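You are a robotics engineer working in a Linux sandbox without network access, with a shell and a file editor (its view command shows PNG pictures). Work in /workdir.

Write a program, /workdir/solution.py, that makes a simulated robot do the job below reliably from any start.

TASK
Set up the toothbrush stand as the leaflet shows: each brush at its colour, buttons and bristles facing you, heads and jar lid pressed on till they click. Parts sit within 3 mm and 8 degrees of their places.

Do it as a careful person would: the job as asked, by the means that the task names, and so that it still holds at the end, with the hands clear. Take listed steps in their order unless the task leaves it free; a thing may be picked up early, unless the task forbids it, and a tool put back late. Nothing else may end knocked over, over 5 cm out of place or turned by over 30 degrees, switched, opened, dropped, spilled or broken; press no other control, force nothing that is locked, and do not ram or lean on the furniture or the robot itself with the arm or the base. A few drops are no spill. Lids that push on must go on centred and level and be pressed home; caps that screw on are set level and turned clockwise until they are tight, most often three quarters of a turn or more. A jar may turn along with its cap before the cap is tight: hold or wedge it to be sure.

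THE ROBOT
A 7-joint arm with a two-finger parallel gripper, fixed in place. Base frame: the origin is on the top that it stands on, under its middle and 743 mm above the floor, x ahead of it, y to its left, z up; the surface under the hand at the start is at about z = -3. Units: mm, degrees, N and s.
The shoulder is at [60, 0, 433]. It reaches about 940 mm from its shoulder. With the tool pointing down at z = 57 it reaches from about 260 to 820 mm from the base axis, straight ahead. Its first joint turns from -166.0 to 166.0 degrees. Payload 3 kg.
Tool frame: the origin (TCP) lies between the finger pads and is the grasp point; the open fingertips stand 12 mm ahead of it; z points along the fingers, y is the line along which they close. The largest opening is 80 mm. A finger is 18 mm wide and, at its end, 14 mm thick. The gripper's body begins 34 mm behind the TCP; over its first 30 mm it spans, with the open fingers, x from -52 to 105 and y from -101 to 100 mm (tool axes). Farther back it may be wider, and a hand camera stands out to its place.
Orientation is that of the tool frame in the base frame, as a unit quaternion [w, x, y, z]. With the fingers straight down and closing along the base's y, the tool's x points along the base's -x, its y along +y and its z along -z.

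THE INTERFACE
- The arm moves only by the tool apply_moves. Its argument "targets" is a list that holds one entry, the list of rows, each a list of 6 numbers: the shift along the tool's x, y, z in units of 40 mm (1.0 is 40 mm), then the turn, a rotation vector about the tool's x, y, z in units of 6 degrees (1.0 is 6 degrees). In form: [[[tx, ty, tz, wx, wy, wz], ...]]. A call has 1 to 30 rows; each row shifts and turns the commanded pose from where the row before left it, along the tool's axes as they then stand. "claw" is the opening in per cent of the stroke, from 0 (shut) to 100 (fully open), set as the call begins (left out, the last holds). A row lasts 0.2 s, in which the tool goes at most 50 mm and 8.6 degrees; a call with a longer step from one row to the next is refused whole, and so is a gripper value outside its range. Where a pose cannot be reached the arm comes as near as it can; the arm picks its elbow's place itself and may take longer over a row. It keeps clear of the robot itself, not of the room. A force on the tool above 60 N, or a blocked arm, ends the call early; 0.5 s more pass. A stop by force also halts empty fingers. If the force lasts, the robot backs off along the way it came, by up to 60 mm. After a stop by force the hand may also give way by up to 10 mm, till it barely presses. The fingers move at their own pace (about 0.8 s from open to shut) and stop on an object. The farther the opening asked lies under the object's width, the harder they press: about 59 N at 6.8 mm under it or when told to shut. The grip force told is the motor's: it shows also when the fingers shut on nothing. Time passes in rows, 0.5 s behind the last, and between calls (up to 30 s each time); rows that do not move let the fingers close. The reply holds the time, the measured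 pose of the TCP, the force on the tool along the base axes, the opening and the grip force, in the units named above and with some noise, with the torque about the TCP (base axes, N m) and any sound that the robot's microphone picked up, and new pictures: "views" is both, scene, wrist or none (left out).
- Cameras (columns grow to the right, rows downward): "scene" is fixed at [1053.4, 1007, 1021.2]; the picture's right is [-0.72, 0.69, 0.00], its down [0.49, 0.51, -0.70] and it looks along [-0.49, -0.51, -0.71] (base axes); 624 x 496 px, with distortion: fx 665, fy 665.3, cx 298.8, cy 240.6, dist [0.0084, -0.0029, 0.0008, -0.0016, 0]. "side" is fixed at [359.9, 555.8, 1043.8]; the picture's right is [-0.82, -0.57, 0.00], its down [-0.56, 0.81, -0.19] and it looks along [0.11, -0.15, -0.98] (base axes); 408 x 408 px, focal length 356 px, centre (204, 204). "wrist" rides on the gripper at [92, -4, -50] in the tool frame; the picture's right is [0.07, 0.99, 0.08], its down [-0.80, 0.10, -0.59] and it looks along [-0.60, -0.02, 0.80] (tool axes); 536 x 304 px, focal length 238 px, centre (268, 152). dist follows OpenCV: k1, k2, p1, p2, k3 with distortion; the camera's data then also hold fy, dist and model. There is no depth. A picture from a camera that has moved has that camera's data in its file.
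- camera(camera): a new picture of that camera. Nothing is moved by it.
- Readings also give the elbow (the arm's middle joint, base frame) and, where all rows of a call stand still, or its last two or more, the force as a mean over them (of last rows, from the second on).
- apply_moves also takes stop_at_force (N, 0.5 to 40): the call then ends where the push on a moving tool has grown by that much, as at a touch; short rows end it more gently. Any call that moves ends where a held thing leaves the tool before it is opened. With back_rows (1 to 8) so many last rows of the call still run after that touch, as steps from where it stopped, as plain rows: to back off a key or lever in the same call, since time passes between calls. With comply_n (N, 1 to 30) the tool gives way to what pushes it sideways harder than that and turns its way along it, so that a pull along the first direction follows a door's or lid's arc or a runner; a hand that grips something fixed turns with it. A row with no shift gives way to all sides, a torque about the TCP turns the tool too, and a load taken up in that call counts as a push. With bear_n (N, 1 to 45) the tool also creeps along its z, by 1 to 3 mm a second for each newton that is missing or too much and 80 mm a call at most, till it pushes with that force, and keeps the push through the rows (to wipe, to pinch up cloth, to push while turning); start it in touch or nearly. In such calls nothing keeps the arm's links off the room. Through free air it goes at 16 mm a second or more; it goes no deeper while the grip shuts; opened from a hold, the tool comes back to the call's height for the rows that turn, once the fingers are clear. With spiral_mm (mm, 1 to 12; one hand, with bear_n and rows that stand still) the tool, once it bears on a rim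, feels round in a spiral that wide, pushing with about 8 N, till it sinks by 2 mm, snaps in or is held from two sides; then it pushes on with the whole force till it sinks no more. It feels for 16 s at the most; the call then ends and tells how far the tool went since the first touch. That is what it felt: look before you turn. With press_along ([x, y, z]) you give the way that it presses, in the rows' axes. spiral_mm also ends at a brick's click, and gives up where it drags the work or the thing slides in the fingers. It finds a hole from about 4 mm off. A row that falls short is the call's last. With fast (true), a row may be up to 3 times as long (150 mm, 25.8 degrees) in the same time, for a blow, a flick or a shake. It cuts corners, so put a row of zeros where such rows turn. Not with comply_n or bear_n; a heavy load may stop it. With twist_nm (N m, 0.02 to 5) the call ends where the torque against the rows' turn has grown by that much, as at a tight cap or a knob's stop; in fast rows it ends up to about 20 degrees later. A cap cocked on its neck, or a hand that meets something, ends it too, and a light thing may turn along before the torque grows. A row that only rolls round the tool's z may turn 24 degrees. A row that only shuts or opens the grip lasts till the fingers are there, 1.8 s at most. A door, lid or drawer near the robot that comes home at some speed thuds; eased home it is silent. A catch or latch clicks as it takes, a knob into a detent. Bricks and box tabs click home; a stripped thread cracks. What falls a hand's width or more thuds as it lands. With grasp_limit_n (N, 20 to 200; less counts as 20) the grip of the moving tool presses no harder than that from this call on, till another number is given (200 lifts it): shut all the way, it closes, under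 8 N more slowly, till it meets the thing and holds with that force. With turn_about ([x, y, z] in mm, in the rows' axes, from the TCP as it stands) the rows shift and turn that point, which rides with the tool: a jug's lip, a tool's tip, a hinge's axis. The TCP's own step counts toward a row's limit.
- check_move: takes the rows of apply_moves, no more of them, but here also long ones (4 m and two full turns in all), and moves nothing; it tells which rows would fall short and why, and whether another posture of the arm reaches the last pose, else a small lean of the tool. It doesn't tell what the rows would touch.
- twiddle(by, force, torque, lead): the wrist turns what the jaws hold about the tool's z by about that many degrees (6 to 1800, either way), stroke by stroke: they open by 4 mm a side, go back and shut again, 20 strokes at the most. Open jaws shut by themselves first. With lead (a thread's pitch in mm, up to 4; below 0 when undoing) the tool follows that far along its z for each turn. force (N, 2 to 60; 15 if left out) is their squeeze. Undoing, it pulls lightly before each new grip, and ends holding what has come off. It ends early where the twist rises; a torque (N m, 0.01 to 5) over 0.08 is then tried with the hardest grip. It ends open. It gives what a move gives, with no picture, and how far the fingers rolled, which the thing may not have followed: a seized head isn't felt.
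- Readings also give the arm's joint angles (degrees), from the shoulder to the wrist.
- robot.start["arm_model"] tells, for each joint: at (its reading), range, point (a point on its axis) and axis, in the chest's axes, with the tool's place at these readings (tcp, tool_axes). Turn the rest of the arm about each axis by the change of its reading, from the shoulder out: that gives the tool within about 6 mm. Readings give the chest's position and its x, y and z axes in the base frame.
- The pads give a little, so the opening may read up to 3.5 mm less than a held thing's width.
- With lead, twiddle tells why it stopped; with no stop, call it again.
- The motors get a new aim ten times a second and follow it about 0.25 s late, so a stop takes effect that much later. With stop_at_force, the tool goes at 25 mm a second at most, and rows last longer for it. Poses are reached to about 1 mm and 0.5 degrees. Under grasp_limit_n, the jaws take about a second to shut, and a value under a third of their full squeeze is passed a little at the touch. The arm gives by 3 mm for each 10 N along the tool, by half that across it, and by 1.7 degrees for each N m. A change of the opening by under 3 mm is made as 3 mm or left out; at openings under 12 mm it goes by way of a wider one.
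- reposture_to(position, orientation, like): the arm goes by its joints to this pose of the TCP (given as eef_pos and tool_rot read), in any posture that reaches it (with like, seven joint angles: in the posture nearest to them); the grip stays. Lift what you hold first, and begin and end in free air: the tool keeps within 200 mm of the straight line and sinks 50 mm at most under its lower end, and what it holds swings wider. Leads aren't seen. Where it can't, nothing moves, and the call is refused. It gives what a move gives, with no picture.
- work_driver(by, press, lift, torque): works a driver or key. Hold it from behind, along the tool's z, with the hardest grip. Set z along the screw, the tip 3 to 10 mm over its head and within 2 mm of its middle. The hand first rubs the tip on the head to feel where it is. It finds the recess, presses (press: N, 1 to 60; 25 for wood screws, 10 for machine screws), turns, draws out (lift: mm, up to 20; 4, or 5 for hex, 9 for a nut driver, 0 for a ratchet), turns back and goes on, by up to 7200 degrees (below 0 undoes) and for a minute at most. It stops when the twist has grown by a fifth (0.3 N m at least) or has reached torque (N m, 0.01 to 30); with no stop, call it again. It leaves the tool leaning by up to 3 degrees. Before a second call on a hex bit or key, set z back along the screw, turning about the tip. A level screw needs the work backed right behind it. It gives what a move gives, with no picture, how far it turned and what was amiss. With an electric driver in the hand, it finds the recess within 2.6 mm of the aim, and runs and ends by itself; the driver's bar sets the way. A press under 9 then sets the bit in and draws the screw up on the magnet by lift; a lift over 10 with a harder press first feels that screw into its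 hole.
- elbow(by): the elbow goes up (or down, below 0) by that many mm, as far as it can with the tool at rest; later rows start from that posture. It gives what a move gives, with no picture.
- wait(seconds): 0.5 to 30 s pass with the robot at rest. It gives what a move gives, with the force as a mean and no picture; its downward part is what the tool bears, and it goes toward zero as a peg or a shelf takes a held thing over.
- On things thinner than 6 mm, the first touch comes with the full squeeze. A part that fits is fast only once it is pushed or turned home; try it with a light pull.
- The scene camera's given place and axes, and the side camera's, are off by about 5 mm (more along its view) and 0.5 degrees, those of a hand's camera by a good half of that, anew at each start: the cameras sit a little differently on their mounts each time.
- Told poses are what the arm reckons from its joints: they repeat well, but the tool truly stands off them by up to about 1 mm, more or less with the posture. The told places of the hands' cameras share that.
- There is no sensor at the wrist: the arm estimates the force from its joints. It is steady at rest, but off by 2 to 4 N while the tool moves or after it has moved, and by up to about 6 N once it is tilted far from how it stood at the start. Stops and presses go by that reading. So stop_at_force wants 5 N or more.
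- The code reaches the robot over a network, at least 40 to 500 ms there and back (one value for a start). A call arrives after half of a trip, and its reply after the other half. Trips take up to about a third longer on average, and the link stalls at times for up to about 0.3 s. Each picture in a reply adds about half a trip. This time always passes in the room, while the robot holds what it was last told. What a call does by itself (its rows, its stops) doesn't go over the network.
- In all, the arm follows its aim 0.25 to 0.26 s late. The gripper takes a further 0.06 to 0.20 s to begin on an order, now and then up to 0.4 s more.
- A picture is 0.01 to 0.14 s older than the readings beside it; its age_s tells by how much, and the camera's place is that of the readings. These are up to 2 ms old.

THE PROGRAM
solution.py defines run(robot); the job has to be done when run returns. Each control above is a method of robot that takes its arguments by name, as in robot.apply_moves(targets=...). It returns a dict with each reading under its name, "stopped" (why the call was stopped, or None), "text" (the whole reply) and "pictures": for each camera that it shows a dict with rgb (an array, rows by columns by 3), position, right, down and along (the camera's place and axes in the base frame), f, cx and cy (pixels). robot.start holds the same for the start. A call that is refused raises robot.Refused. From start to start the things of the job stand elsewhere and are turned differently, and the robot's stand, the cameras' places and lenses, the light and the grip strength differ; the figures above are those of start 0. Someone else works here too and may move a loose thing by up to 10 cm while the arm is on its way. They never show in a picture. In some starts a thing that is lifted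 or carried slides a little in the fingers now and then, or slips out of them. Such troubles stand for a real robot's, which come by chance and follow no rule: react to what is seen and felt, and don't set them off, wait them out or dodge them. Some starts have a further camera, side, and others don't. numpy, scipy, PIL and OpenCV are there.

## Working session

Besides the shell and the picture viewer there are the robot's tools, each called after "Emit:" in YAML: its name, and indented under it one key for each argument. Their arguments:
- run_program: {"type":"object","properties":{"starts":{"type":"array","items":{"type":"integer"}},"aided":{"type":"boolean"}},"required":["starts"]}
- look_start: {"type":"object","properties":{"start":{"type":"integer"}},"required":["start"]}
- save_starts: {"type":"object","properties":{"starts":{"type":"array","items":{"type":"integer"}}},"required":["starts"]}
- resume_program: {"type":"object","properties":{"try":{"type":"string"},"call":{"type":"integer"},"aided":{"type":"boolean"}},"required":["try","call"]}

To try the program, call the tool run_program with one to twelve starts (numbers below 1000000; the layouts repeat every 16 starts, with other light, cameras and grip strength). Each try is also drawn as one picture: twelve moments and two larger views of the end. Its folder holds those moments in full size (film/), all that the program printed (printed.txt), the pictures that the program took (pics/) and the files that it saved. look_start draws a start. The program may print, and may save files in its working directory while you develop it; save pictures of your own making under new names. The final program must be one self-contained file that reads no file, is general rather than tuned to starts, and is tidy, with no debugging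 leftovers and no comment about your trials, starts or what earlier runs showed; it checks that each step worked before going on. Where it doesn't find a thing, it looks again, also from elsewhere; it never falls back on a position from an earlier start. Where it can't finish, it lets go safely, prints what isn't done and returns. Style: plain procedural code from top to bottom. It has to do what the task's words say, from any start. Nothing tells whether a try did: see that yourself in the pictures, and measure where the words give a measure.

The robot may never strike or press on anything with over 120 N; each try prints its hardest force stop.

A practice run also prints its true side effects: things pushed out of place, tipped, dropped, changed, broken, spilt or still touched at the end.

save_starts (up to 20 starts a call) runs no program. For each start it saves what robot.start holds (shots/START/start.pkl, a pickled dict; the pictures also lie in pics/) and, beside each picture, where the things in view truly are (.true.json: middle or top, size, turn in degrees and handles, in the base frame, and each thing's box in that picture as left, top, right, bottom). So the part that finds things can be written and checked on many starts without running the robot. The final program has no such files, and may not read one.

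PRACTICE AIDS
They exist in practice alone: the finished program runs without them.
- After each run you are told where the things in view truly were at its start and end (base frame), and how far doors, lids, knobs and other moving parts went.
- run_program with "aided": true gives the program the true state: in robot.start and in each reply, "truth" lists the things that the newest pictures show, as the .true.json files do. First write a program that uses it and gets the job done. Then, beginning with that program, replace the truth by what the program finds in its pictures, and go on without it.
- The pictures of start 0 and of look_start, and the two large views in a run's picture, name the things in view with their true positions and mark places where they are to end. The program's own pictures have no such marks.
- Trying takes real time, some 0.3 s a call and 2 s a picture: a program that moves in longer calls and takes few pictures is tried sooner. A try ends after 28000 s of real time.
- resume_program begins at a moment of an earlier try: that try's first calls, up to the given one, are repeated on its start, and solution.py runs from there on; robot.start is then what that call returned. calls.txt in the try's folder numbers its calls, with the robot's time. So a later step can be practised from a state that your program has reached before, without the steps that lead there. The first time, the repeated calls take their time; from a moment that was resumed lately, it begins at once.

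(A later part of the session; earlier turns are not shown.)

```bash
cd /workdir && cat src/35_find.py
```

```text
# ---------------------------------------------------------------- finding by colour and shape

# Each paint's hue, saturation and brightness against the stand's grey, as (none, full, full, none).
PAINTS = {
    "red": ((-22, -12, 17, 25), (0.42, 0.58, 1, 2), (0.08, 0.2, 9, 10)),
    "yellow": ((30, 38, 58, 68), (0.52, 0.74, 1, 2), (0.1, 0.25, 9, 10)),
    "green": ((68, 85, 145, 160), (0.2, 0.36, 1, 2), (0.08, 0.2, 9, 10)),
    "blue": ((200, 210, 240, 255), (0.26, 0.42, 1, 2), (0.08, 0.2, 9, 10)),
    "teal": ((145, 160, 195, 205), (0.3, 0.48, 1, 2), (0.04, 0.1, 9, 10)),
    "pink": ((-52, -38, -4, 5), (0.2, 0.3, 0.56, 0.68), (0.15, 0.3, 9, 10)),
    "orange": ((8, 15, 31, 38), (0.46, 0.62, 1, 2), (0.25, 0.55, 9, 10)),
    "bamboo": ((14, 24, 46, 56), (0.18, 0.3, 0.58, 0.7), (0.2, 0.45, 9, 10)),
    "white": ((-99, -98, 398, 399), (-2, -1, 0.15, 0.28), (0.4, 0.85, 9, 10)),
}
# For each kind: the height and radius of its clearest patch of colour, and the turn after which it looks the same.
LOOKS = {"rail": (15, 20, 360), "handle": (95, 11, 0), "head": (14, 5, 360), "cup": (50, 24, 0),
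         "tube": (55, 12, 180), "timer": (65, 11, 0), "jar": (32, 20, 0), "lid": (13, 19, 0)}


def paint_map(job, view, paint):
    """How well each pixel matches a paint, from 0 to 1."""
    if paint not in view:
        grey = job["grey"]["wrist" if view["on_hand"] else "scene"]
        hue, saturation, brightness = cv2.split(cv2.cvtColor(np.float32(view["rgb"] / grey), cv2.COLOR_RGB2HSV))
        values = (hue + 70) % 360 - 70, saturation, brightness
        view[paint] = np.float32(np.prod([np.interp(v, limits, (0, 1, 1, 0))
                                          for v, limits in zip(values, PAINTS[paint])], axis=0))
    return view[paint]


def stand_grey(job, views):
    """The colour of the stand's plate, which shows a camera's colour cast."""
    points = np.array([(x, y, PLATE_TOP) for x in range(-90, 91, 6) for y in range(10, 61, 10)]) * job["size"]
    points = carry(job["things"]["stand"]["pose"], points)
    colours = np.vstack([pick_out(view["rgb"], project(view, points)) for view in views])
    return np.median(colours[colours.min(axis=1) > 0], axis=0)


def free_pixels(view, things, part=None, place=None):
    """The open pixels of a picture, less those that these things cover.

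    Given a part and its place, a thing of another colour covers it only with what is in front of that place.
    """
    free, eye = open_pixels(view).copy(), view["pose"][:3, 3]
    for thing in things:
        points = carry(thing["pose"], thing["cloud"])
        points = points[(points - eye) @ view["pose"][:3, 2] > 20]
        if part and (thing["colour"] != part["colour"] or thing["name"] == part["base"]):
            points = points[((points - place) @ unit(eye - place) > 0) & (points[:, 2] > place[2] - 25)]
        if len(points) and thing["name"] != "robot":
            hull = cv2.convexHull(project(view, points).round().astype(np.int32))
            cv2.fillConvexPoly(free, hull, 0)
            cv2.polylines(free, [hull], True, 0, 3)
    return free


def paint_judge(job, part, views, near):
    """A function that rates poses near a place: the part's colours must fill its outline and end there."""
    layers = []
    for view in views:
        if pick_out(open_pixels(view), project(view, near + np.array(list(product((-20, 20), repeat=3))))).any():
            free = free_pixels(view, others(job, part, job["things"]["stand"]), part, near)
            layers.append((view, np.dstack([free * paint_map(job, view, paint) for paint in (part["colour"], "white")] + [free])))
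    points, normals, paints = part["samples"]
    own, white = paints == "own", paints == "white"

    def rate(poses):
        poses = np.array(poses)
        placed, turned = carry_all(poses, points), normals @ poses[:, :3, :3].transpose(0, 2, 1)
        sums = np.zeros((4, len(poses)))
        for view, layer in layers:
            to_eye = view["pose"][:3, 3] - placed
            pixel = np.linalg.norm(view["pose"][:3, 3] - near) / view["focal"][0]
            facing = (unit(to_eye) * turned).sum(axis=2)
            inner = pick_out(layer, project(view, placed)) * np.maximum(facing, 0)[..., None]
            outer = pick_out(layer, project(view, placed + (2 + 1.5 * pixel) * turned)[:, own])
            outer *= np.maximum(0.35 - np.abs(facing[:, own]), 0)[..., None]
            sums += np.array([np.where(white, inner[..., 1], inner[..., 0]).sum(1), inner[..., 2].sum(1),
                              outer[..., 0].sum(1), outer[..., 2].sum(1)]) / max(pixel, 1)
        return sums[0] / (sums[1] + 0.02 * len(points)) - 0.6 * sums[2] / (sums[3] + 0.1)

    return rate


def climb(rate, pose, spread, axes):
    """The best-rated pose near this one, by a shrinking random search along and about `axes`."""
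    dice, best = np.random.default_rng(0), np.zeros(6)
    for shrink in (1, 0.6, 0.35, 0.2):
        steps = np.vstack([best, best + shrink * dice.normal(size=(70, 6)) * spread])
        poses = [axes @ small_move(step) @ inverse(axes) @ pose for step in steps]
        rates = rate(poses)
        best = steps[rates.argmax()]
    return poses[rates.argmax()]


def edge_field(views, grid, known=()):
    """The edges that the pictures agree on in a level plane, as doubled directions."""
    field, seen = 0, 0
    for view in views:
        pixels = project(view, grid)
        flat = cv2.GaussianBlur(np.log(pick_out(view["rgb"], pixels) + np.float32(20)), None, 0.7)
        shown = cv2.erode(pick_out(free_pixels(view, known), pixels), np.ones((5, 5)))
        doubled = ((cv2.Sobel(flat, -1, 1, 0) + 1j * cv2.Sobel(flat, -1, 0, 1)) ** 2).sum(axis=2)
        field, seen = field + shown * doubled / (np.abs(doubled) + 0.1), seen + shown
    field /= seen + 0.15 * len(views)
    return cv2.GaussianBlur(np.dstack([field.real, field.imag]).astype(np.float32), None, 1.0)


def match_from_above(views, shape, middle, reach, floor, known=()):
    """The upright pose at which a flat shape's top edges match the pictures best, and how well."""
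    spacing, top = 2.5, shape[0]["levels"][-1, 0]
    grid = table_grid(middle, reach + 165, floor + top, spacing)
    field = edge_field(views, grid, known)
    points, outward = (np.vstack(column) for column in zip(*(loop_of(piece, top, spacing) for piece in shape)))
    half = int(np.linalg.norm(points[:, :2], axis=1).max() / spacing) + 2
    best = (-1.0, None)
    for yaw in range(0, 360, 3) if shape[0]["levels"][0, 2] else (0,):
        pattern = np.zeros((2 * half + 1, 2 * half + 1, 2), np.float32)
        column, row = (carry(frame(yaw=yaw), points)[:, :2] / spacing + half).round().astype(int).T
        doubled = 2 * np.radians(bearing(outward) + yaw)
        np.add.at(pattern, (row, column), np.column_stack([np.cos(doubled), np.sin(doubled)]) / len(points))
        _, match, _, (column, row) = cv2.minMaxLoc(cv2.matchTemplate(field, pattern, cv2.TM_CCORR))
        if match > best[0]:
            best = match, frame((*grid[row + half, column + half, :2], floor), yaw)
    return best[1], best[0]


def colour_patches(job, part, views, middle, reach, heights):
    """Places at some heights where the pictures agree on a patch of the part's colour, the clearest first."""
    spacing = 3.0
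    grid = np.array([table_grid(middle, reach, z, spacing) for z in heights])
    known = [thing for thing in others(job, part) if thing["kind"] != "stand" or part["colour"] == "white"]
    total = 0
    for view in views:
        free = free_pixels(view, known)
        total = total + pick_out(np.dstack([free * paint_map(job, view, part["colour"]), free]), project(view, grid))
    blur = 0.6 * LOOKS[part["kind"]][1] / spacing
    standing_out = np.array([cv2.GaussianBlur(share, None, blur) - 0.8 * cv2.GaussianBlur(share, None, 3 * blur)
                             for share in total[..., 0] / (total[..., 1] + 0.1 * len(views))])
    peaks = (standing_out == maximum_filter(standing_out, 7)) & (standing_out > 0.04)
    return grid[peaks][np.argsort(-standing_out[peaks])[:5]]


def top_pieces(part):
    return [piece for piece in part["shape"] if piece["levels"][-1, 0] > part["high"][2] - 1]


def standing_guesses(job, part, views, middle, reach):
    """Groups of likely poses of a part that stands on a board or the table, and how rough they are."""
    height, _, period = LOOKS[part["kind"]]
    height *= job["size"]
    for floor in (job["table"] + BOARD_TOP * job["size"], job["table"]):
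        if part["kind"] in ("rail", "lid", "cup", "jar"):
            pose = match_from_above(views, top_pieces(part), middle, reach, floor, others(job, part))[0]
            for yaw in (0, 180) if period else (0,):
                yield [pose @ frame(yaw=yaw)], None
        if part["kind"] not in ("rail", "lid"):
            for patch in colour_patches(job, part, views, middle, reach, [floor + height]):
                yield [frame(patch - (0, 0, height), yaw) for yaw in range(0, period or 1, 15)], (3, 3, 0, 0, 0, 8)


def fallen_guesses(job, part, views, middle, reach):
    """Groups of likely poses of a part that may lie or lean on anything, and how rough they are."""
    period = LOOKS[part["kind"]][2]
    if part["kind"] not in ("rail", "lid"):
        levels = np.percentile(part["samples"][0][:, 2], (12, 50, 88))
        patches = colour_patches(job, part, views, middle, reach, job["table"] + np.array([5, 13, 21, 29, 38, 50, 65]))
        for tilts, patch in product(((78, 90, 102), (0, 20, 40, 60)), patches[:4]):
            ways = product(range(0, 360, 10), tilts, levels, range(0, period or 1, 90))
            yield [frame(patch, heading, tilt) @ frame((0, 0, -z), yaw) for heading, tilt, z, yaw in ways], (6, 6, 4, 5, 5, 6)
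    if part["kind"] in ("rail", "lid", "cup", "jar"):
        for height in (10, 0, 5, 16, 22, 28):
            known = others(job, part, job["things"]["stand"] if height > 12 else part)
            yield [match_from_above(views, top_pieces(part), middle, reach, job["table"] + height, known)[0]], None


def ways_round(part, pose, flips):
    """The poses in which a part fills about the same room: spun, and if wanted end over end."""
    spins = {"rail": (0, 180), "head": range(0, 360, 45), "tube": range(0, 180, 45)}.get(part["kind"], (0,))
    levels = part["samples"][0][:, 2]
    ends = [pose, pose @ frame((0, 0, levels.min() + levels.max()), roll=180)] if flips and part["kind"] != "rail" else [pose]
    return [end @ frame(yaw=spin) for end in ends for spin in spins]


def measure(job, part, views, poses, spread, slack):
    """Refines the best of some poses by colour, then by outline. Gives its trust (0 to 1) and the pose."""
    rate = paint_judge(job, part, views, carry_all(np.array(poses), part["middle"][None]).mean(axis=(0, 1)))
    rates = rate(poses)
    pose = poses[rates.argmax()]
    if rates.max() < 0.05:
        return 0.0, pose
    if spread:
        pose = climb(rate, pose, spread, frame(carry(pose, part["middle"])))
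    pose, support = best_fit(job, part, pose, views, slack, frame(carry(pose, part["middle"])))
    return support * np.interp(rate([pose])[0], (0, 0.22 if part["colour"] == "white" else 0.35, 1), (0, 0.88, 1.1)), pose


def most_trusted(found):
    return max(found, key=lambda entry: entry[0])


def search(job, part, views, middle, reach, fallen=False):
    """The most trusted pose of a part within `reach` of a place: its trust and the pose."""
    slack = (3, 3, 3, 4, 4, 6) if fallen else (3, 3, 1, 0, 0, 6)
    best = (0.0, None)
    for poses, spread in (fallen_guesses if fallen else standing_guesses)(job, part, views, middle, reach):
        found = measure(job, part, views, poses, spread, slack)
        if fallen and found[0] > max(0.3, best[0] - 0.15):
            found = most_trusted(measure(job, part, views, [pose], None, slack) for pose in ways_round(part, found[1], True))
        best = most_trusted([best, found])
        if best[0] > SURE + 0.1 * fallen:
            break
    return best


def guess_button(job, handle, views):
    """Turns a handle's pose till its pale button is where the pictures show it, or else where they could not look."""
    angles = np.arange(-180, 180)
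    outward = np.column_stack([np.sin(np.radians(angles)), -np.cos(np.radians(angles)), 0 * angles])
    local = (13.6 * outward + np.outer(np.arange(48, 82, 3), (0, 0, 1))[:, None]) * job["size"]
    points, outward = carry(handle["pose"], local), outward @ handle["pose"][:3, :3].T
    votes, weights = np.zeros(360), np.zeros(360)
    for view in views:
        eye, pixels = view["pose"][:3, 3], project(view, points)
        to_eye = unit(eye - points)
        across = to_eye - (to_eye @ handle["pose"][:3, 2])[..., None] * handle["pose"][:3, 2]
        weight = np.maximum((unit(across) * outward).sum(axis=2) - 0.5, 0) * pick_out(open_pixels(view), pixels)
        weight *= ~hidden(others(job, handle), points.reshape(-1, 3), eye).reshape(weight.shape)
        weight *= np.maximum(np.linalg.norm(across, axis=2) - 0.25, 0) * 250 / np.linalg.norm(eye - points[0, 0])
        if (weight > 0).mean() > 0.1:
            colours = pick_out(view["rgb"], pixels) / job["grey"]["wrist"]
            saturation = 1 - colours.min(axis=2) / (colours.max(axis=2) + 0.01)
            paleness = np.interp(saturation / np.percentile(saturation[weight > 0], 75), (0.5, 0.9), (1, -1))
            votes += (weight * paleness).mean(axis=0)
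            weights += weight.mean(axis=0)
    apart = np.abs(wrap(angles[:, None] - angles))
    nearness = np.clip((24 - apart) / 8, 0, 1) + 0.04 * np.maximum(1 - apart / 120, 0)
    handle["pose"] = handle["pose"] @ frame(yaw=angles[(nearness @ (votes / (weights + 0.004))).argmax()])


def fit_button(job, handle, view):
    """Turns a handle's pose till the button's outline lies on the picture's edges. Tells whether it does."""
    aside = wrap(bearing(carry(inverse(handle["pose"]), view["pose"][:3, 3])) + 90)
    button = new_thing("button", resized(BUTTON, job["size"]))
    support, pose = most_trusted(fit_outline(job, button, handle["pose"] @ frame(yaw=yaw), [view], (0, 0, 1, 0, 0, 6),
                                             handle["pose"], (2, 1.5, 1, 1))[1::-1] for yaw in (0, -12, 12))
    if support > 0.65:
        handle["pose"] = handle["pose"] @ frame(yaw=yaw_of(inverse(handle["pose"]) @ pose))
    return support > 0.65 and abs(aside) < 35
```

```bash
cd /workdir && cat src/40_survey.py
```

```text
# ---------------------------------------------------------------- the survey

def new_job(robot):
    job = {"robot": robot, "clicks": 0, "held": None, "grip": None, "table": 0.0, "size": 1.0,
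           "camera_error": np.eye(4), "parts": [], "holes": {},
           "floor": np.full(table_grid((0, 0), MAP_REACH, 0, MAP_CELL).shape[:2], LEAFLET_HEIGHT + 40, np.float32),
           "things": {"robot": new_thing("robot", ROBOT_MOUNT, np.eye(4), spacing=14)}}
    note(job, robot.start)
    job["first_tool"] = job["tool"]
    job["shoulder"] = np.add(robot.start["chest position"], robot.start["arm_model"]["point"][0])
    job["mount"] = inverse(job["tool"]) @ new_view(job, robot.start["pictures"]["wrist"], True)["told"]
    job["hand"] = new_thing("hand", hand_shape(job["mount"][:3, 3]), spacing=11)
    return job


def new_parts(job):
    """The loose parts in the leaflet's order, each with the name of what it goes on."""
    listed = [("rail", "white", "stand")] + [("handle", colour, "rail") for colour in BRUSH_COLOURS]
    listed += [("head", colour, colour + " handle") for colour in BRUSH_COLOURS]
    listed += [("cup", "teal", "stand"), ("tube", "pink", "stand"), ("timer", "orange", "stand"),
               ("jar", "white", "stand"), ("lid", "bamboo", "jar")]
    parts = []
    for kind, colour, base in listed:
        name = f"{colour} {kind}" if colour in BRUSH_COLOURS else kind
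        part = new_thing(name, resized(SHAPES[kind], job["size"]), None, kind, colour)
        points, normals, paints = surface_of(part["shape"], 2.0)
        chosen = np.random.default_rng(0).permutation(np.flatnonzero([p in ("own", "inside", "white") for p in paints]))[:260]
        part.update(base=base, samples=(points[chosen], normals[chosen], paints[chosen]), placed=False, tries=0,
                    last_place=None)
        job["things"][name] = part
        parts.append(part)
    return parts


def outward_at(job, place):
    return bearing(place - job["shoulder"])


def look_at(job, target, side, slant, distance):
    """A picture of a point, from as near the wished bearing, slant and distance as the arm can get."""
    changes = product(range(-170, 181, 10), (0, 12, -12, 24), (0, 50, 110), (0, 25, -25, 50, -50))
    changes = sorted(changes, key=lambda change: np.abs(change) @ (1, 1.5, 0.4, 0.35))
    cloud = obstacles(job)
    for first in range(0, len(changes), 120):
        tools = np.array([view_pose(job, target, side + a, slant + b, distance + c, d) for a, b, c, d in changes[first:first + 120]])
        angles, spare = postures(job, tools)
        height = np.minimum(above_floor(job, carry_all(tools, job["hand"]["cloud"])).min(axis=1), tools[:, 2, 3] - job["table"] - 160)
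        for tool in tools[(spare > 7) & (arm_room(job, angles, cloud) > 15) & (height > TRAVEL_ROOM)]:
            if room_round(finger_shapes(80) + job["hand"]["shape"], tool, cloud) >= TRAVEL_ROOM:
                travel(job, tool, 80)
                return snap(job)
    raise Trouble("no pose for a picture is in reach")


def spot_leaflet(job, places):
    """The leaflet as a slab through the features that lie in one steep plane above the table."""
    heights = places[:, 2] - job["table"]
    places = places[(heights > 25) & (heights < LEAFLET_HEIGHT)]
    best = places[:0]
    for a, b, c in np.random.default_rng(0).choice(places, (600, 3)) if len(places) else ():
        normal = unit(np.cross(b - a, c - a))
        inside = places[np.abs((places - a) @ normal) < 5]
        if 0.3 < abs(normal[2]) < 0.7 and len(inside) > len(best):
            best = inside
    if len(best) < 15:
        return None
    middle = best.mean(axis=0)
    back = np.linalg.svd(best - middle, full_matrices=False)[2][2]
    back *= -np.sign(back[2])
    pose = frame(middle, bearing(back) - 90, 0, np.degrees(np.arcsin(back[2])))
    left, right = np.percentile(carry(inverse(pose), best)[:, 0], (2, 98))
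    half_width = max(LEAFLET_WIDTH - 10 - (right - left) / 2, LEAFLET_WIDTH / 2)
    pose = pose @ frame(((left + right) / 2, 0, (job["table"] - middle[2]) / pose[2, 2]))
    return new_thing("leaflet", [block(0, LEAFLET_HEIGHT / pose[2, 2], half_width, 2)], pose, spacing=10)


def survey_stand(job):
    """Finds the stand, the table's height, the parts' size and the leaflet, from above all that may be there."""
    scene = new_view(job, job["robot"].start["pictures"]["scene"], False)
    eye, along = scene["pose"][:3, 3], scene["pose"][:3, 2]
    middle = eye - along * eye[2] / along[2]
    pose, match = match_from_above([scene], SHAPES["stand"], middle, 350, 0)
    views = []
    for turn in (0, 30, -30):
        target = pose[:3, 3] if match > 0.35 else middle
        for side, slant in ((100, 13), (170, -7), (240, 3), (305, 18), (365, 6)):
            views.append(look_at(job, target, outward_at(job, target) + side + turn, slant, 420))
        places = calibrate(job, views)
        pose, match = match_from_above(views, SHAPES["stand"], target, 350, 0)
        stand = new_thing("stand", SHAPES["stand"])
        pose, support, job["size"] = fit_outline(job, stand, pose, views, (5, 5, 8, 0, 0, 3, 4),
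                                                 reaches=(5, 4, 3, 3, 2, 2, 1.5, 1))
        job["table"] = pose[2, 3]
        leaflet = spot_leaflet(job, places)
        if support > 0.4 and leaflet:
            job["things"]["stand"] = new_thing("stand", resized(SHAPES["stand"], job["size"]), pose, "stand")
            job["things"]["leaflet"], job["floor"][:] = leaflet, job["table"]
            return views
    raise Trouble("the stand and its leaflet were not found")


def search_all(job, parts, views, middle, reach):
    """Looks for standing parts, the large ones first. Gives those that were not found."""
    parts = sorted(parts, key=lambda part: -np.prod(part["high"] - part["low"]))
    trusts = {}
    for part in parts:
        part["pose"] = None
    for part in parts + parts:
        if trusts.get(part["name"], 0) < SURE:
            trusts[part["name"]], part["pose"] = search(job, part, views, middle, reach)
    return [part for part in parts if trusts[part["name"]] < FOUND]


def map_table(job, views):
    """Maps the floor under the parts with the boards and their collars, the table's edge, and the bare level spots."""
    grid = table_grid((0, 0), MAP_REACH, job["table"] + BOARD_TOP / 2, MAP_CELL)
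    shown = np.array([pick_out(free_pixels(view, others(job)), project(view, grid)) > 0.99 for view in views])
    colours = np.sort(np.where(shown[..., None], [pick_out(view["rgb"], project(view, grid)) for view in views], 255), axis=0)
    colours = np.log(np.take_along_axis(colours, shown.sum(axis=0)[None, ..., None] // 2, axis=0)[0] + 5.0)

    def round_about(things, radius):
        under = np.zeros(grid.shape[:2], np.uint8)
        for thing in things:
            under[cells(carry(thing["pose"], thing["cloud"]))] = 1
        return cv2.dilate(under, disc(radius)) > 0

    def same_surface(sample):
        change = colours - np.median(colours[sample & shown.any(axis=0)], axis=0)
        alike = (np.ptp(change, axis=2) < 0.22) & (np.abs(change.mean(axis=2)) < 0.6) & shown.any(axis=0)
        regions = cv2.connectedComponents(cv2.morphologyEx(np.uint8(alike), cv2.MORPH_OPEN, disc(5)), connectivity=4)[1]
        return np.isin(regions, regions[sample & (regions > 0)])

    bare = same_surface(round_about([job["things"]["stand"]], 30))
    job["floor"][:] = job["table"]
    for brushes in (True, False):
        parts = [part for part in job["parts"] if part["pose"] is not None and (part["colour"] in BRUSH_COLOURS) == brushes
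                 and part["pose"][2, 3] > job["table"] + BOARD_TOP / 2]
        if parts:
            felt = same_surface(round_about(parts, 30)) & round_about(parts, 170) | round_about(parts, 0)
            middle, (width, length), angle = cv2.minAreaRect(cv2.findNonZero(np.uint8(felt)))
            corners = cv2.boxPoints((middle, (width + 3, length + 3), angle)).round().astype(np.int32)
            cv2.fillConvexPoly(job["floor"], corners, job["table"] + BOARD_TOP * job["size"])
    bare |= job["floor"] > job["table"] + 1
    for part in job["parts"]:
        if part["kind"] == "handle" and part["pose"] is not None:
            collar = np.linalg.norm((grid - part["pose"][:3, 3])[..., :2], axis=2) < COLLAR_RADIUS
            job["floor"][collar] = job["table"] + COLLAR_TOP * job["size"]
    top = cv2.fillConvexPoly(np.uint8(bare), cv2.convexHull(cv2.findNonZero(np.uint8(bare))), 1)
    job["inland"] = cv2.distanceTransform(top, cv2.DIST_L2, 5) * MAP_CELL
    pegs = round_about([part for part in others(job) if part["kind"] == "head"], 40)
    level = cv2.morphologyEx(job["floor"], cv2.MORPH_GRADIENT, disc(32)) < 1
    good = (level & ~pegs & (cv2.erode(np.uint8(bare), disc(32)) > 0) & (job["inland"] > 55))[::6, ::6]
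    job["spots"] = np.dstack([grid[..., :2], job["floor"]])[::6, ::6][good]


def survey(job):
    """Finds the stand and all the parts, calibrates the hand camera on the way, and maps the table."""
    views = survey_stand(job)
    stand, scene = job["things"]["stand"], snap(job, "scene")
    middle = stand["pose"][:3, 3]
    job["grey"] = {"wrist": stand_grey(job, views), "scene": stand_grey(job, [scene])}
    parts = new_parts(job)
    search_all(job, parts, views + [scene], middle, TABLE_REACH)
    for brushes in (True, False):
        places = [carry(part["pose"], part["middle"]) for part in parts
                  if part["pose"] is not None and (part["colour"] in BRUSH_COLOURS) == brushes]
        for side, slant in ((295, 20), (210, 15), (110, 20)) if places else ():
            target = np.median(places, axis=0)
            views.append(look_at(job, target, outward_at(job, target) + side, slant, 300))
        for side, slant in ((130, 3), (230, 23)) if brushes else ():
            views.append(look_at(job, middle, outward_at(job, middle) + side, slant, 270))
    calibrate(job, views)
    pose, _, factor = fit_outline(job, stand, stand["pose"], views, (2, 2, 3, 0, 0, 1, 2))
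    job["size"], job["table"] = job["size"] * factor, pose[2, 3]
    job["things"]["stand"] = new_thing("stand", resized(SHAPES["stand"], job["size"]), pose, "stand")
    job["parts"] = new_parts(job)
    for part in search_all(job, job["parts"], views, middle, TABLE_REACH):
        part["pose"], part["last_place"] = None, middle if part["pose"] is None else part["pose"][:3, 3]
    for part in job["parts"]:
        if part["kind"] == "handle" and part["pose"] is not None:
            guess_button(job, part, views)
    map_table(job, views)


# ---------------------------------------------------------------- keeping track

def standing(part):
    return tilt_of(part["pose"]) < STANDING_TILT


def middle_of(thing):
    return carry(thing["pose"], thing["middle"])


def seat_of(job, part):
    """The pose in which a part belongs."""
    if part["kind"] == "handle":
        at = job["holes"][part["colour"]], HOLE_Y, 0
    elif part["kind"] in RINGS:
        at = RINGS[part["kind"]][0], RING_Y, PLATE_TOP
    else:
        at = {"rail": (0, PIN_Y, PLATE_TOP), "head": (0, 0, HANDLE_TOP), "lid": (0, 0, JAR_TOP - LID_PLUG)}[part["kind"]]
    place = carry(job["things"][part["base"]]["pose"], np.multiply(at, job["size"]))
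    return frame(place, yaw_of(job["things"]["stand"]["pose"]))


def free_turns(part):
    """The turns about its own axis after which a part sits just as well."""
    return {"rail": (0,), "handle": (0,), "head": (0,), "tube": (0, 180)}.get(part["kind"], ANY_SIDE)


def at_seat(job, part):
    miss = inverse(seat_of(job, part)) @ part["pose"]
    return np.linalg.norm(miss[:3, 3]) < 5 and tilt_of(miss) < 5


def in_plain_sight(job, thing, view):
    points = carry(thing["pose"], thing["cloud"][::len(thing["cloud"]) // 60])
    shown = pick_out(open_pixels(view), project(view, points)) > 0
    return np.mean(shown & ~hidden(others(job, thing), points, view["pose"][:3, 3])) > 0.6


def measure_again(job, part, views):
    """A part's trust and pose near where it was. One picture cannot tell its height and tilt."""
    free = 0.1 if len(views) < 2 else 0.3 if tilt_of(part["pose"]) < 2 else 2
    return measure(job, part, views, [part["pose"]], None, (2, 2, free, free, free, 4 * (part["kind"] != "handle" or free > 1)))


def move_stand(job, pose):
    """Notes a new pose of the stand, and so of all that is fitted on it."""
    stand = job["things"]["stand"]
    for thing in [part for part in job["parts"] if part["placed"]] + [stand]:
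        thing["pose"] = pose @ inverse(stand["pose"]) @ thing["pose"]


def take_stock(job, place):
    """Looks at a place from three sides, and notes how the things there stand or lie now."""
    views = [look_at(job, place, outward_at(job, place) + side, 20, 320) for side in (300, 190, 70)]
    stand = job["things"]["stand"]
    if np.linalg.norm(stand["pose"][:3, 3] - place) < 150:
        starts = stand["pose"], match_from_above(views, stand["shape"], place, 200, job["table"])[0]
        move_stand(job, most_trusted(best_fit(job, stand, pose, views, (3, 3, 0, 0, 0, 2))[::-1] for pose in starts)[1])
    doubtful = []
    for part in sorted(job["parts"], key=lambda part: -np.prod(part["high"] - part["low"])):
        if part["pose"] is None:
            doubtful.append((part, (0.0, None)))
        elif sum(in_plain_sight(job, part, view) for view in views) > 1 and np.linalg.norm(middle_of(part) - place) < 260:
            part["last_place"], found = middle_of(part), measure_again(job, part, views)
            if found[0] > (FOUND if part["placed"] else SURE):
                part["pose"] = found[1]
            else:
                doubtful.append((part, found))
                part["pose"] = part["pose"] if part["placed"] else None
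    for part, found in doubtful:
        trust, pose = most_trusted([found, search(job, part, views, place, 280)])
        if trust < SURE or part["kind"] in ("cup", "jar", "lid", "rail"):
            trust, pose = most_trusted([(trust + 0.04, pose), search(job, part, views, place, 280, True)])
        if trust > (SURE if part["placed"] else FOUND):
            part["pose"] = pose if part["kind"] != "timer" else max(ways_round(part, pose, True), key=lambda way: way[2, 2])
            if part["kind"] == "handle":
                guess_button(job, part, views)
    for part in job["parts"]:
        part["placed"] = part["placed"] and job["things"][part["base"]].get("placed", True) and at_seat(job, part)


def find_again(job, part):
    """Looks for a lost part: first round its last place, then wherever its colour shows on the table."""
    take_stock(job, part["last_place"])
    if part["pose"] is None:
        stand = job["things"]["stand"]["pose"]
        places = [carry(frame(stand[:3, 3], yaw_of(job["things"]["leaflet"]["pose"])), (x, 0, 0)) for x in (-330, 0, 330)]
        views = [look_at(job, place, outward_at(job, place) + side, 10, 480) for place in places for side in (100, 280)]
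        views.append(snap(job, "scene"))
        for place in colour_patches(job, part, views, stand[:3, 3], TABLE_REACH, [job["table"] + 15]):
            if part["pose"] is None and np.linalg.norm(place - job["shoulder"]) < 980:
                take_stock(job, place)
    if part["pose"] is None:
        raise Trouble(f"the {part['name']} was not found")
```

```bash
cd /workdir && cat src/50_handling.py; cat src/60_main.py; cat dev/hook.py; cat mk.sh
```

```text
# ---------------------------------------------------------------- choosing a grip

# For each kind: the points (x, z) to grip it at, best first, the camera's sides, the hardest squeeze,
# and how deep it goes into its seat.
ANY_SIDE, FOUR_SIDES = tuple(range(0, 360, 10)), (0, 90, 180, 270)
GRIPS = {
    "rail": ([(x, 16.5) for x in (0, 20, -20, 40, -40, 58, -58)], (0, 180), 200, PIN_TOP - PLATE_TOP),
    "handle": ([(0, 107), (0, 112)], ANY_SIDE, 200, RAIL_TOP),
    "head": ([(0, 60), (0, 70)], FOUR_SIDES, 200, SHAFT_TOP - HANDLE_TOP),
    "cup": ([(0, 62), (0, 70)], ANY_SIDE, 20, RING_TOP - PLATE_TOP),
    "tube": ([(0, 94)], FOUR_SIDES, 20, RING_TOP - PLATE_TOP),
    "timer": ([(0, 63), (0, 69)], ANY_SIDE, 25, RING_TOP - PLATE_TOP),
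    "jar": ([(0, 32), (0, 40)], ANY_SIDE, 30, RING_TOP - PLATE_TOP),
    "lid": ([(0, 19.5)], ANY_SIDE, 200, LID_PLUG),
}
# The offsets at which a part is tried, one after the other, when it lands on the rim of its seat.
FEELING_STEPS = [(0, 0), (0, 0)] + [carry(frame(yaw=angle), (radius, 0, 0))[:2]
                                    for radius, step in ((1.3, 60), (2.6, 36)) for angle in range(0, 360, step)]


def seat_of(job, part):
    """The pose in which a part belongs."""
    if part["kind"] == "handle":
        at = job["holes"][part["colour"]], HOLE_Y, 0
    elif part["kind"] in RINGS:
        at = RINGS[part["kind"]][0], RING_Y, PLATE_TOP
    else:
        at = {"rail": (0, PIN_Y, PLATE_TOP), "head": (0, 0, HANDLE_TOP), "lid": (0, 0, JAR_TOP - LID_PLUG)}[part["kind"]]
    place = carry(job["things"][part["base"]]["pose"], np.multiply(at, job["size"]))
    return frame(place, yaw_of(job["things"]["stand"]["pose"]))


def free_turns(part):
    """The turns about its own axis after which a part sits just as well."""
    return {"rail": (0,), "handle": (0,), "head": (0,), "tube": (0, 180)}.get(part["kind"], ANY_SIDE)


def width_in(part, hold):
    """A part's width between the pads; `hold` is the tool's pose in the part's frame."""
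    x, y, z = carry(inverse(hold), part["cloud"]).T
    return np.ptp(y[(np.abs(x) < 9) & (z > -10) & (z < 12)])


def opening_for(job, part, hold):
    """An opening that shares the free room evenly between the fingers' inner and outer sides."""
    least = width_in(part, hold) + LEAST_PLAY
    room = room_round(finger_shapes(least), part["pose"] @ hold, obstacles(job, [part]))
    return min(80.0, least + np.clip(room - LEAST_PLAY / 2, 0, 12))


def centred(part, hold):
    """A hold shifted along the closing line till the part is midway between the pads."""
    x, y, z = carry(inverse(hold), part["cloud"]).T
    y = y[(np.abs(x) < 9) & (z > -10) & (z < 12)]
    return hold @ frame((0, (y.min() + y.max()) / 2, 0))


def ease_of(job, part, pose, holds):
    """How comfortably the arm holds a part that has this pose, for each hold: from 0 (not at all) to 1."""
    tools = [pose @ hold for hold in holds]
    angles, spare = postures(job, tools)
    spare = np.minimum(spare, postures(job, [raised(tool, 45) for tool in tools])[1])
    cloud = obstacles(job, [part])
    ease = np.clip((spare - 2) / 8, 0, 1) * np.clip(arm_room(job, angles, cloud) / 15 + 0.7, 0, 1)
    cloud = cloud[np.linalg.norm(cloud - tools[0][:3, 3], axis=1) < 300]
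    for n in np.flatnonzero(ease):
        fingers = room_round(finger_shapes(width_in(part, holds[n]) + LEAST_PLAY), tools[n], cloud, 6)
        body = room_round(job["hand"]["shape"], tools[n], cloud, 12)
        ease[n] *= np.clip((fingers - 0.5) / 5.5, 0, 1) * np.clip((body - 2) / 10, 0, 1)
    eyes = np.array([(raised(tool, 25) @ job["mount"])[:3, 3] for tool in tools])
    blind = hidden(others(job, part), eyes, carry(pose, (0, 0, GRIPS[part["kind"]][3] + 8)))
    return ease * (1 - 0.6 * blind)


def choose_hold(job, part, seat):
    """The hold that suits both the part's present place and its seat: its ease, the hold, and the seat's turn."""
    points, sides = GRIPS[part["kind"]][:2]
    best = (0.0, None, None)
    for lean, (rank, (x, z)) in product((0, 10, -10, 20, -20, 30, 40), enumerate(points)):
        holds = [centred(part, tool_frame((x, 0, z * job["size"]), side, lean)) for side in sides]
        worth = (1 - abs(lean) / 80) * 0.92 ** rank
        if worth <= best[0] or room_round(job["hand"]["shape"], holds[0], part["cloud"]) < 1.5:
            continue
        at_start, at_seat = (ease_of(job, part, pose, holds) for pose in (part["pose"], seat))
        for (n, side), turn in product(enumerate(sides), free_turns(part)):
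            score = worth * at_start[n] * at_seat[sides.index((side + turn) % 360)]
            if score > best[0]:
                best = score, holds[n], turn
    return best


# ---------------------------------------------------------------- picking up

def read_tags(job, rail, view):
    """Notes which hole of the rail has which colour's tag. Tells whether they could be read."""
    patch = np.array(list(product(range(-9, 10, 3), (TAG_Y - 1.5, TAG_Y + 1.5), [RAIL_TOP])))
    pixels = np.array([project(view, carry(rail["pose"], (patch + (x, 0, 0)) * job["size"])) for x in HOLES_X])
    match = np.array([pick_out(paint_map(job, view, colour), pixels).mean(axis=1) for colour in BRUSH_COLOURS])
    colours, holes = linear_sum_assignment(match, maximize=True)
    job["holes"] = {colour: HOLES_X[hole] for colour, hole in zip(BRUSH_COLOURS, holes)}
    return np.sort(match[colours, holes])[1] > 0.4


def still_there(job, part, views):
    """Measures a part again near its known pose. If it is not there, it counts as lost."""
    turns = LOOKS[part["kind"]][2] > 0 or tilt_of(part["pose"]) > 10
    trust, pose = measure(job, part, views, [part["pose"]], 0, (2, 2, 0.2, 0, 0, 4 * turns))
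    part["last_place"] = carry(part["pose"], part["middle"])
    part["pose"] = pose if trust > FOUND else None
    return trust > FOUND


def in_plain_sight(job, part, view):
    points = carry(part["pose"], part["samples"][0][:60])
    shown = pick_out(open_pixels(view), project(view, points)) > 0
    return np.mean(shown & ~hidden(others(job, part), points, view["pose"][:3, 3])) > 0.7


def size_up(job, part):
    """Looks at a part and its neighbours till its place and its way round are known. Gives the last picture."""
    views = []
    for turn in (0, 0, 40, -40, 100, -100, 180):
        middle, handle = carry(part["pose"], part["middle"]), part["kind"] == "handle"
        side = yaw_of(part["pose"]) - 90 if part["kind"] in ("handle", "rail") else swing_and_side(job["tool"])[1]
        views.append(look_at(job, middle, side + turn, 0 if handle else 15, 230))
        near = [other for other in job["parts"] if other is not part and not other["placed"]
                and np.linalg.norm(other["pose"][:3, 3] - middle) < 200 and in_plain_sight(job, other, views[-1])]
        gone = [other for other in near if paint_judge(job, other, views[-1:], carry(other["pose"], other["middle"]))(
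            [other["pose"]])[0] < 0.15]
        if not all([still_there(job, other, views[-1:]) for other in [part] + gone]):
            raise Trouble(f"things have moved at the {part['name']}")
        if handle:
            angle, seen = button_turn(job, part, views)
            part["pose"] = part["pose"] @ frame(yaw=angle)
            if seen or turn == 180:
                return views[-1]
        elif part["kind"] != "rail" or read_tags(job, part, views[-1]):
            return views[-1]
    raise Trouble("the rail's colour tags could not be read")


def top_of(part):
    return carry(part["pose"], part["cloud"])[:, 2].max()


def shut_on(job, part, width):
    """Closes the fingers on a part; on the soft tube, step by step till they just hold it."""
    limit = GRIPS[part["kind"]][2]
    if part["kind"] == "tube":
        for opening in np.arange(job["gap"] - 3.2, max(width - 12, 2), -3.2):
            if stand_still(job, 3, claw=opening / 0.8, grasp_limit_n=limit)["grip_force"] > 2.2:
                break
    else:
        stand_still(job, 4, claw=0, grasp_limit_n=limit)
    return job["reply"]["grip_force"] > 2 and max(width - 11, 3) < job["gap"] < width + 4


def pick_up(job, part):
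    """Grips a part and lifts it clear. Gives the turn of its seat that the hold was chosen for."""
    views = [size_up(job, part)]
    ease, hold, turn = choose_hold(job, part, seat_of(job, part))
    if not ease:
        raise Trouble(f"there is no room to grip the {part['name']}")

    def tool_over(height):
        return raised(part["pose"] @ hold, top_of(part) + height - (part["pose"] @ hold)[2, 3])

    travel(job, tool_over(30), opening_for(job, part, hold))
    views.append(snap(job))
    if not (still_there(job, part, views[1:]) and still_there(job, part, views)):
        raise Trouble(f"the {part['name']} has moved")
    go_straight(job, tool_over(17))
    if not go_straight(job, part["pose"] @ hold, 4, stop_at_force=7):
        raise Trouble(f"the fingers met something at the {part['name']}")
    if not shut_on(job, part, width_in(part, hold)):
        raise Trouble(f"the fingers missed the {part['name']}")
    part["taken_from"] = part["pose"]
    job["held"], job["grip"] = part, inverse(centred(part, inverse(part["pose"]) @ job["tool"]))
    go_straight(job, raised(job["tool"], 35), 10)
    return turn


# ---------------------------------------------------------------- putting in place

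def set_grip(job, pose):
    job["held"]["pose"], job["grip"] = pose, inverse(job["tool"]) @ pose


def measure_grip(job, view):
    """Measures how the part sits in the fingers, and whether it has slid down in them."""
    part = job["held"]
    axes = tool_frame(job["tool"][:3, 3], swing_and_side(job["tool"])[1])
    turn = 2 * (LOOKS[part["kind"]][2] > 0)
    slid = best_fit(job, part, part["pose"], [view], (0, 0.5, 6, 0.5, 0, turn), axes)[0]
    start = slid if abs(slid[2, 3] - part["pose"][2, 3]) > 2 else part["pose"]
    set_grip(job, best_fit(job, part, start, [view], (1, 0.5, 0.1, 0.5, 0.5, turn), axes)[0])


def measure_base(job, base, view):
    """Measures a thing that a part goes on. What is fitted on the stand moves with the stand."""
    turn = 0.5 * (base["kind"] in ("stand", "rail"))
    pose, support = best_fit(job, base, base["pose"], [view], (2, 2, 0.15, 0, 0, turn))
    if support > FOUND:
        for part in job["parts"]:
            if part["placed"] and base["kind"] == "stand":
                part["pose"] = pose @ inverse(base["pose"]) @ part["pose"]
        base["pose"] = pose
    return support > FOUND


def settle(job, goal):
    """Goes gently to a pose and makes up what the joints' friction leaves. Tells whether nothing was touched."""
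    for _ in range(3):
        if not go_straight(job, goal, 3, stop_at_force=6):
            return False
        if np.hypot(*(goal - job["tool"])[:2, 3]) < 0.4 and np.linalg.norm(turn_of(inverse(goal) @ job["tool"])) < 0.3:
            break
    return True


def press(job, force):
    stand_still(job, 6, bear_n=force, press_along=(-job["tool"][2, :3]).tolist())


def sits_right(job, part, views, pose):
    """Measures a part near a pose. Tells whether it is within the limits of its seat."""
    turns = LOOKS[part["kind"]][2] > 0
    trust, pose = measure(job, part, views, [pose], 0, (2, 2, 0.2, 0.3, 0.3, 3 * turns))
    miss = inverse(seat_of(job, part)) @ pose
    turned = min(abs(wrap(yaw_of(miss) - turn)) for turn in free_turns(part))
    if trust > FOUND:
        part["pose"] = pose
    return trust > FOUND and np.hypot(*miss[:2, 3]) < 3 and abs(miss[2, 3]) < 3 and max(turned, tilt_of(miss)) < 5.5


def put_in(job, part, turn):
    """Carries the held part to its seat, lowers it in by feel and presses it home where it has to click."""
    depth, clicks = GRIPS[part["kind"]][3] * job["size"], job["clicks"]

    def tool_at(height, aside=(0, 0)):
        return shifted(seat_of(job, part) @ frame(yaw=turn), (*aside, height)) @ inverse(job["grip"])

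    def height():
        return part["pose"][2, 3] - seat_of(job, part)[2, 3]

    travel(job, tool_at(depth + 18))
    for number, aside in enumerate(FEELING_STEPS):
        if number < 2:
            view = snap(job)
            measure_grip(job, view)
            if not measure_base(job, job["things"][part["base"]], view):
                raise Trouble(f"the {part['base']} has moved")
        if settle(job, tool_at(depth + 3, aside)):
            go_straight(job, tool_at(-1 if part["kind"] == "tube" else -3, aside), 1.5, stop_at_force=6)
        if height() > depth + 1.5:
            set_grip(job, raised(part["pose"], depth - height()))
        elif height() < depth - 1.5 and part["kind"] in ("head", "lid"):
            for force in (14, 22, 30, 38, 45):
                if job["clicks"] == clicks:
                    press(job, force)
            press(job, 3)
            if job["clicks"] > clicks:
                return
        elif height() < depth - 1.5:
            if height() > 2 and part["kind"] != "tube":
                press(job, 12)
            if sits_right(job, part, [snap(job)], seat_of(job, part) @ frame(yaw=turn)):
                return
        go_straight(job, tool_at(depth + (4 if number else 10), aside), 5)
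    raise Trouble(f"the {part['name']} did not go in")


def let_go(job):
    """Opens the fingers and draws them up over the part."""
    part, job["held"] = job["held"], None
    stand_still(job, 3, claw=max(opening_for(job, part, inverse(job["grip"])), min(job["gap"] + 7, 80)) / 0.8)
    go_straight(job, raised(job["tool"], top_of(part) + 30 - job["tool"][2, 3]), 12)


# ---------------------------------------------------------------- the job

LEAFLET_STEPS = (("rail",), ("handle",), ("head",), ("cup", "tube"), ("timer", "jar"), ("lid",))


def left_of_step(job):
    """The parts still to be fitted in the first step that is not done."""
    for kinds in LEAFLET_STEPS:
        left = [part for part in job["parts"] if part["kind"] in kinds and not part["placed"]]
        if left:
            return left
    return []


def next_part(job):
    """The part of this step that is easiest to fit now and does not bar the way for a last one."""
    left = left_of_step(job)

    def merit(part):
        ease, pose = choose_hold(job, part, seat_of(job, part))[0], part["pose"]
        part["pose"] = seat_of(job, part)
        after = [choose_hold(job, other, seat_of(job, other))[0] for other in left if other is not part and len(left) == 2]
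        part["pose"] = pose
        return (ease + 1e-4) * (min(after, default=1) + 0.01) * 0.5 ** part["tries"]

    return max(left, key=merit) if len(left) > 1 else left[0]


def inspect(job, parts):
    """Checks fitted parts from the front. One that is not right counts as not fitted."""
    stand = job["things"]["stand"]
    doubtful = list(parts)
    for turn in (0, 35, -35):
        middle = np.mean([carry(part["pose"], part["middle"]) for part in doubtful], axis=0)
        view = look_at(job, middle, yaw_of(stand["pose"]) - 90 + turn, 0, 260)
        measure_base(job, stand, view)
        for part in doubtful:
            part["placed"] = sits_right(job, part, [view], part["pose"])
            if part["kind"] == "handle":
                angle, seen = button_turn(job, part, [view])
                part["pose"] = part["pose"] @ frame(yaw=angle * seen)
                part["placed"] = seen and sits_right(job, part, [view], part["pose"])
        doubtful = [part for part in doubtful if not part["placed"]]
        if not doubtful:
            return


def back_off(job):
    """After a trouble: puts a held part back where it was taken, and lifts the open hand."""
    part = job["held"]
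    if part:
        travel(job, raised(part["taken_from"], 25) @ inverse(job["grip"]))
        go_straight(job, raised(part["taken_from"], -1) @ inverse(job["grip"]), 2, stop_at_force=6)
        let_go(job)
    elif job["gap"] < 79:
        stand_still(job, 3, claw=min(job["gap"] + 12 * (job["reply"]["grip_force"] > 1), 80) / 0.8)
        go_straight(job, raised(job["tool"], 50), 12)


def fit_next(job):
    """Fits one part, and checks the whole step after its last part."""
    for part in job["parts"]:
        if part["pose"] is None:
            find_again(job, part)
    part, last = next_part(job), len(left_of_step(job)) == 1
    part["tries"] += 1
    turn = pick_up(job, part)
    put_in(job, part, turn)
    let_go(job)
    part["placed"] = True
    if part["kind"] in ("head", "lid"):
        part["pose"] = seat_of(job, part)
    elif last:
        kinds = next(kinds for kinds in LEAFLET_STEPS if part["kind"] in kinds)
        inspect(job, [other for other in job["parts"] if other["kind"] in kinds])


def run(robot):
    job = new_job(robot)
    troubles = 0
    try:
        survey(job)
        while left_of_step(job) and troubles < MOST_TROUBLES:
            try:
                fit_next(job)
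            except Trouble as trouble:
                print("Trying again:", trouble)
                troubles += 1
                back_off(job)
    except (Trouble, robot.Refused) as trouble:
        print("Stopped:", trouble)
    go_straight(job, raised(job["tool"], max(0, 330 - job["tool"][2, 3])))
    left = [part["name"] for part in job["parts"] if not part["placed"]]
    print("Not done: " + ", ".join(left) if left else "The stand is set up.")


# ================= dev hook
import pickle as _pk, time as _tm, traceback as _tb, copy as _cp
np.set_printoptions(precision=2,suppress=True,linewidth=220)
_L=[]; _V=[]; _T={}; _J=[None]; _N=[0]; _D=[0]; _S=[]; _TX=[]
_TN={'rail':'white brush rail','cup':'teal rinsing cup','tube':'pink toothpaste tube','timer':'orange sand timer','jar':'white floss pick jar','lid':'bamboo jar lid','stand':'toothbrush stand'}
for _c in BRUSH_COLOURS:
    for _k in ('handle','head'): _TN[f'{_c} {_k}']=f'{_c} toothbrush {_k}'
def _f(a):
    if isinstance(a,dict): return a.get('name') or ('v%s'%a.get('n') if 'rgb' in a else 'job')
    if isinstance(a,np.ndarray) and a.shape==(4,4):
        if a[2,2]<-0.3: sw,sd=swing_and_side(a); return 'T[%.1f %.1f %.1f s%.1f l%.1f]'%(*a[:3,3],sd,np.degrees(np.linalg.norm(sw)))
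        return 'P[%.1f %.1f %.1f y%.1f t%.1f]'%(*a[:3,3],yaw_of(a),tilt_of(a))
    if isinstance(a,(list,tuple)): return '('+' '.join(_f(x) for x in a[:7])+')'
    if isinstance(a,(float,np.floating)): return '%.2f'%a
    return str(a)[:60]
def _log(s): _L.append('%4d %s%s'%(_N[0],'  '*_D[0],s))
def _tr(n):
    t=_T.get(_TN.get(n)); return '' if not t else ' TRUE[%g %g %g y%g t%g]'%(*t['centre'][:2],t['foot_top_z'][0],t['yaw'],t.get('tilt',0))
def _state(job):
    s={k:_cp.deepcopy(v) for k,v in job.items() if k not in ('robot','things','hand','held','reply','parts','views')}
    s['held']=job['held'] and job['held']['name']
    s['things']={n:{k:_cp.deepcopy(v) for k,v in t.items() if k not in (('cloud','samples','views') if n=='leaflet' else ('cloud','samples','shape','low','high','middle','views'))} for n,t in job['things'].items()}
    return s
def _wrap(name,quiet=False):
    fn=globals().get(name)
    if fn is None: return
    def w(*a,**k):
        _log(name+' '+' '.join(_f(x) for x in a[1:])+(' '+_f(a[1]['pose']) if len(a)>1 and isinstance(a[1],dict) and 'name' in a[1] else '')); at=len(_L); _D[0]+=1; t=_tm.process_time()
        if name in('pick_up','put_in','fit_part','inspect'): _S.append((name,_f(a[1]),_N[0],_state(a[0])))
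        try: r=fn(*a,**k)
        except Exception as e: _log('!! '+repr(e)); raise
        finally: _D[0]-=1
        tail=' -> '+_f(r)+(' '+_f(a[1]['pose'])+_tr(a[1]['name']) if len(a)>1 and isinstance(a[1],dict) and 'name' in a[1] and not quiet else '')+(' %.0fs'%(_tm.process_time()-t) if _tm.process_time()-t>2 else '')
        if at==len(_L): _L[-1]+=tail
        else: _log('/'+name+tail)
        return r
    globals()[name]=w
class _R:
    def __init__(s,r): s._r=r; s.start=r.start; s.Refused=r.Refused
    def __getattr__(s,n):
        def call(**k):
            r=getattr(s._r,n)(**k); _N[0]+=1
            for t in r.get('truth') or []: _T[t['name']]=t
            snd=[l for l in r['text'].split('\n') if any(x in l for x in ('sound','click','snap','thud','heard','spiral','felt','sank'))]
            _log('. %s n%d %s p%s F%s gap%.1f g%.0f %s %s'%(n[:5],len(k.get('targets',[[]])[0]),' '.join(f'{a}={_f(b)}' for a,b in k.items() if a!='targets'),np.array(r['eef_pos']),np.array(r['ft_force']),r['finger_gap'],r['grip_force'],(r['stopped'] or '')[:46],' '.join(snd)))
            if r['stopped'] and 'as much as' not in r['stopped']: _TX.append(r['text'])
            return r
        return call
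_snap=snap
def snap(job,*a,**k):
    v=_snap(job,*a,**k); v['n']=len(_V); _V.append((v,_state(job),dict(_T),_N[0])); _L[-1]+=' =v%d'%v['n']; return v
for _n in 'survey_stand find_again choose_hold size_up pick_up put_in button_turn fit_part inspect press_home sits_right refind_stand recover park search_round back_off'.split(): _wrap(_n)
_best_fit=best_fit
def best_fit(job,thing,pose,views,*a,**k):
    r=_best_fit(job,thing,pose,views,*a,**k)
    if len(views)<3: _log('fit %s %s %s -> %s %.2f%s'%(thing['name'],_f(views),_f(pose),_f(r[0]),r[1],_tr(thing['name'])))
    return r
_search=search
def search(job,part,views,*a,**k):
    r=_search(job,part,views,*a,**k); _log('search %s %d views %s -> %s%s'%(part['name'],len(views),_f(a[1:]),_f(r),_tr(part['name']))); return r
_run=run
def run(robot):
    for t in robot.start.get('truth') or []: _T[t['name']]=t
    try: _run(_R(robot))
    except Exception: print(_tb.format_exc()[-200:]); _log(_tb.format_exc())
    open('texts.txt','w').write('\n\n'.join(_TX))
    open('log.txt','w').write('\n'.join(_L)+'\n')
    _pk.dump(dict(start=robot.start,states=_S,views=[({k:v[k] for k in ('rgb','told','on_hand','pose','tool','gap','focal','centre','n')},s,t,n) for v,s,t,n in _V]),open('rec.pkl','wb'))
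    print('calls',_N[0],'pics',len(_V),'cpu',round(_tm.process_time()))
#!/bin/sh
cd /workdir; cat src/[1-9]*.py $1 $2 > solution.py; python -m py_compile solution.py && wc -l solution.py
```

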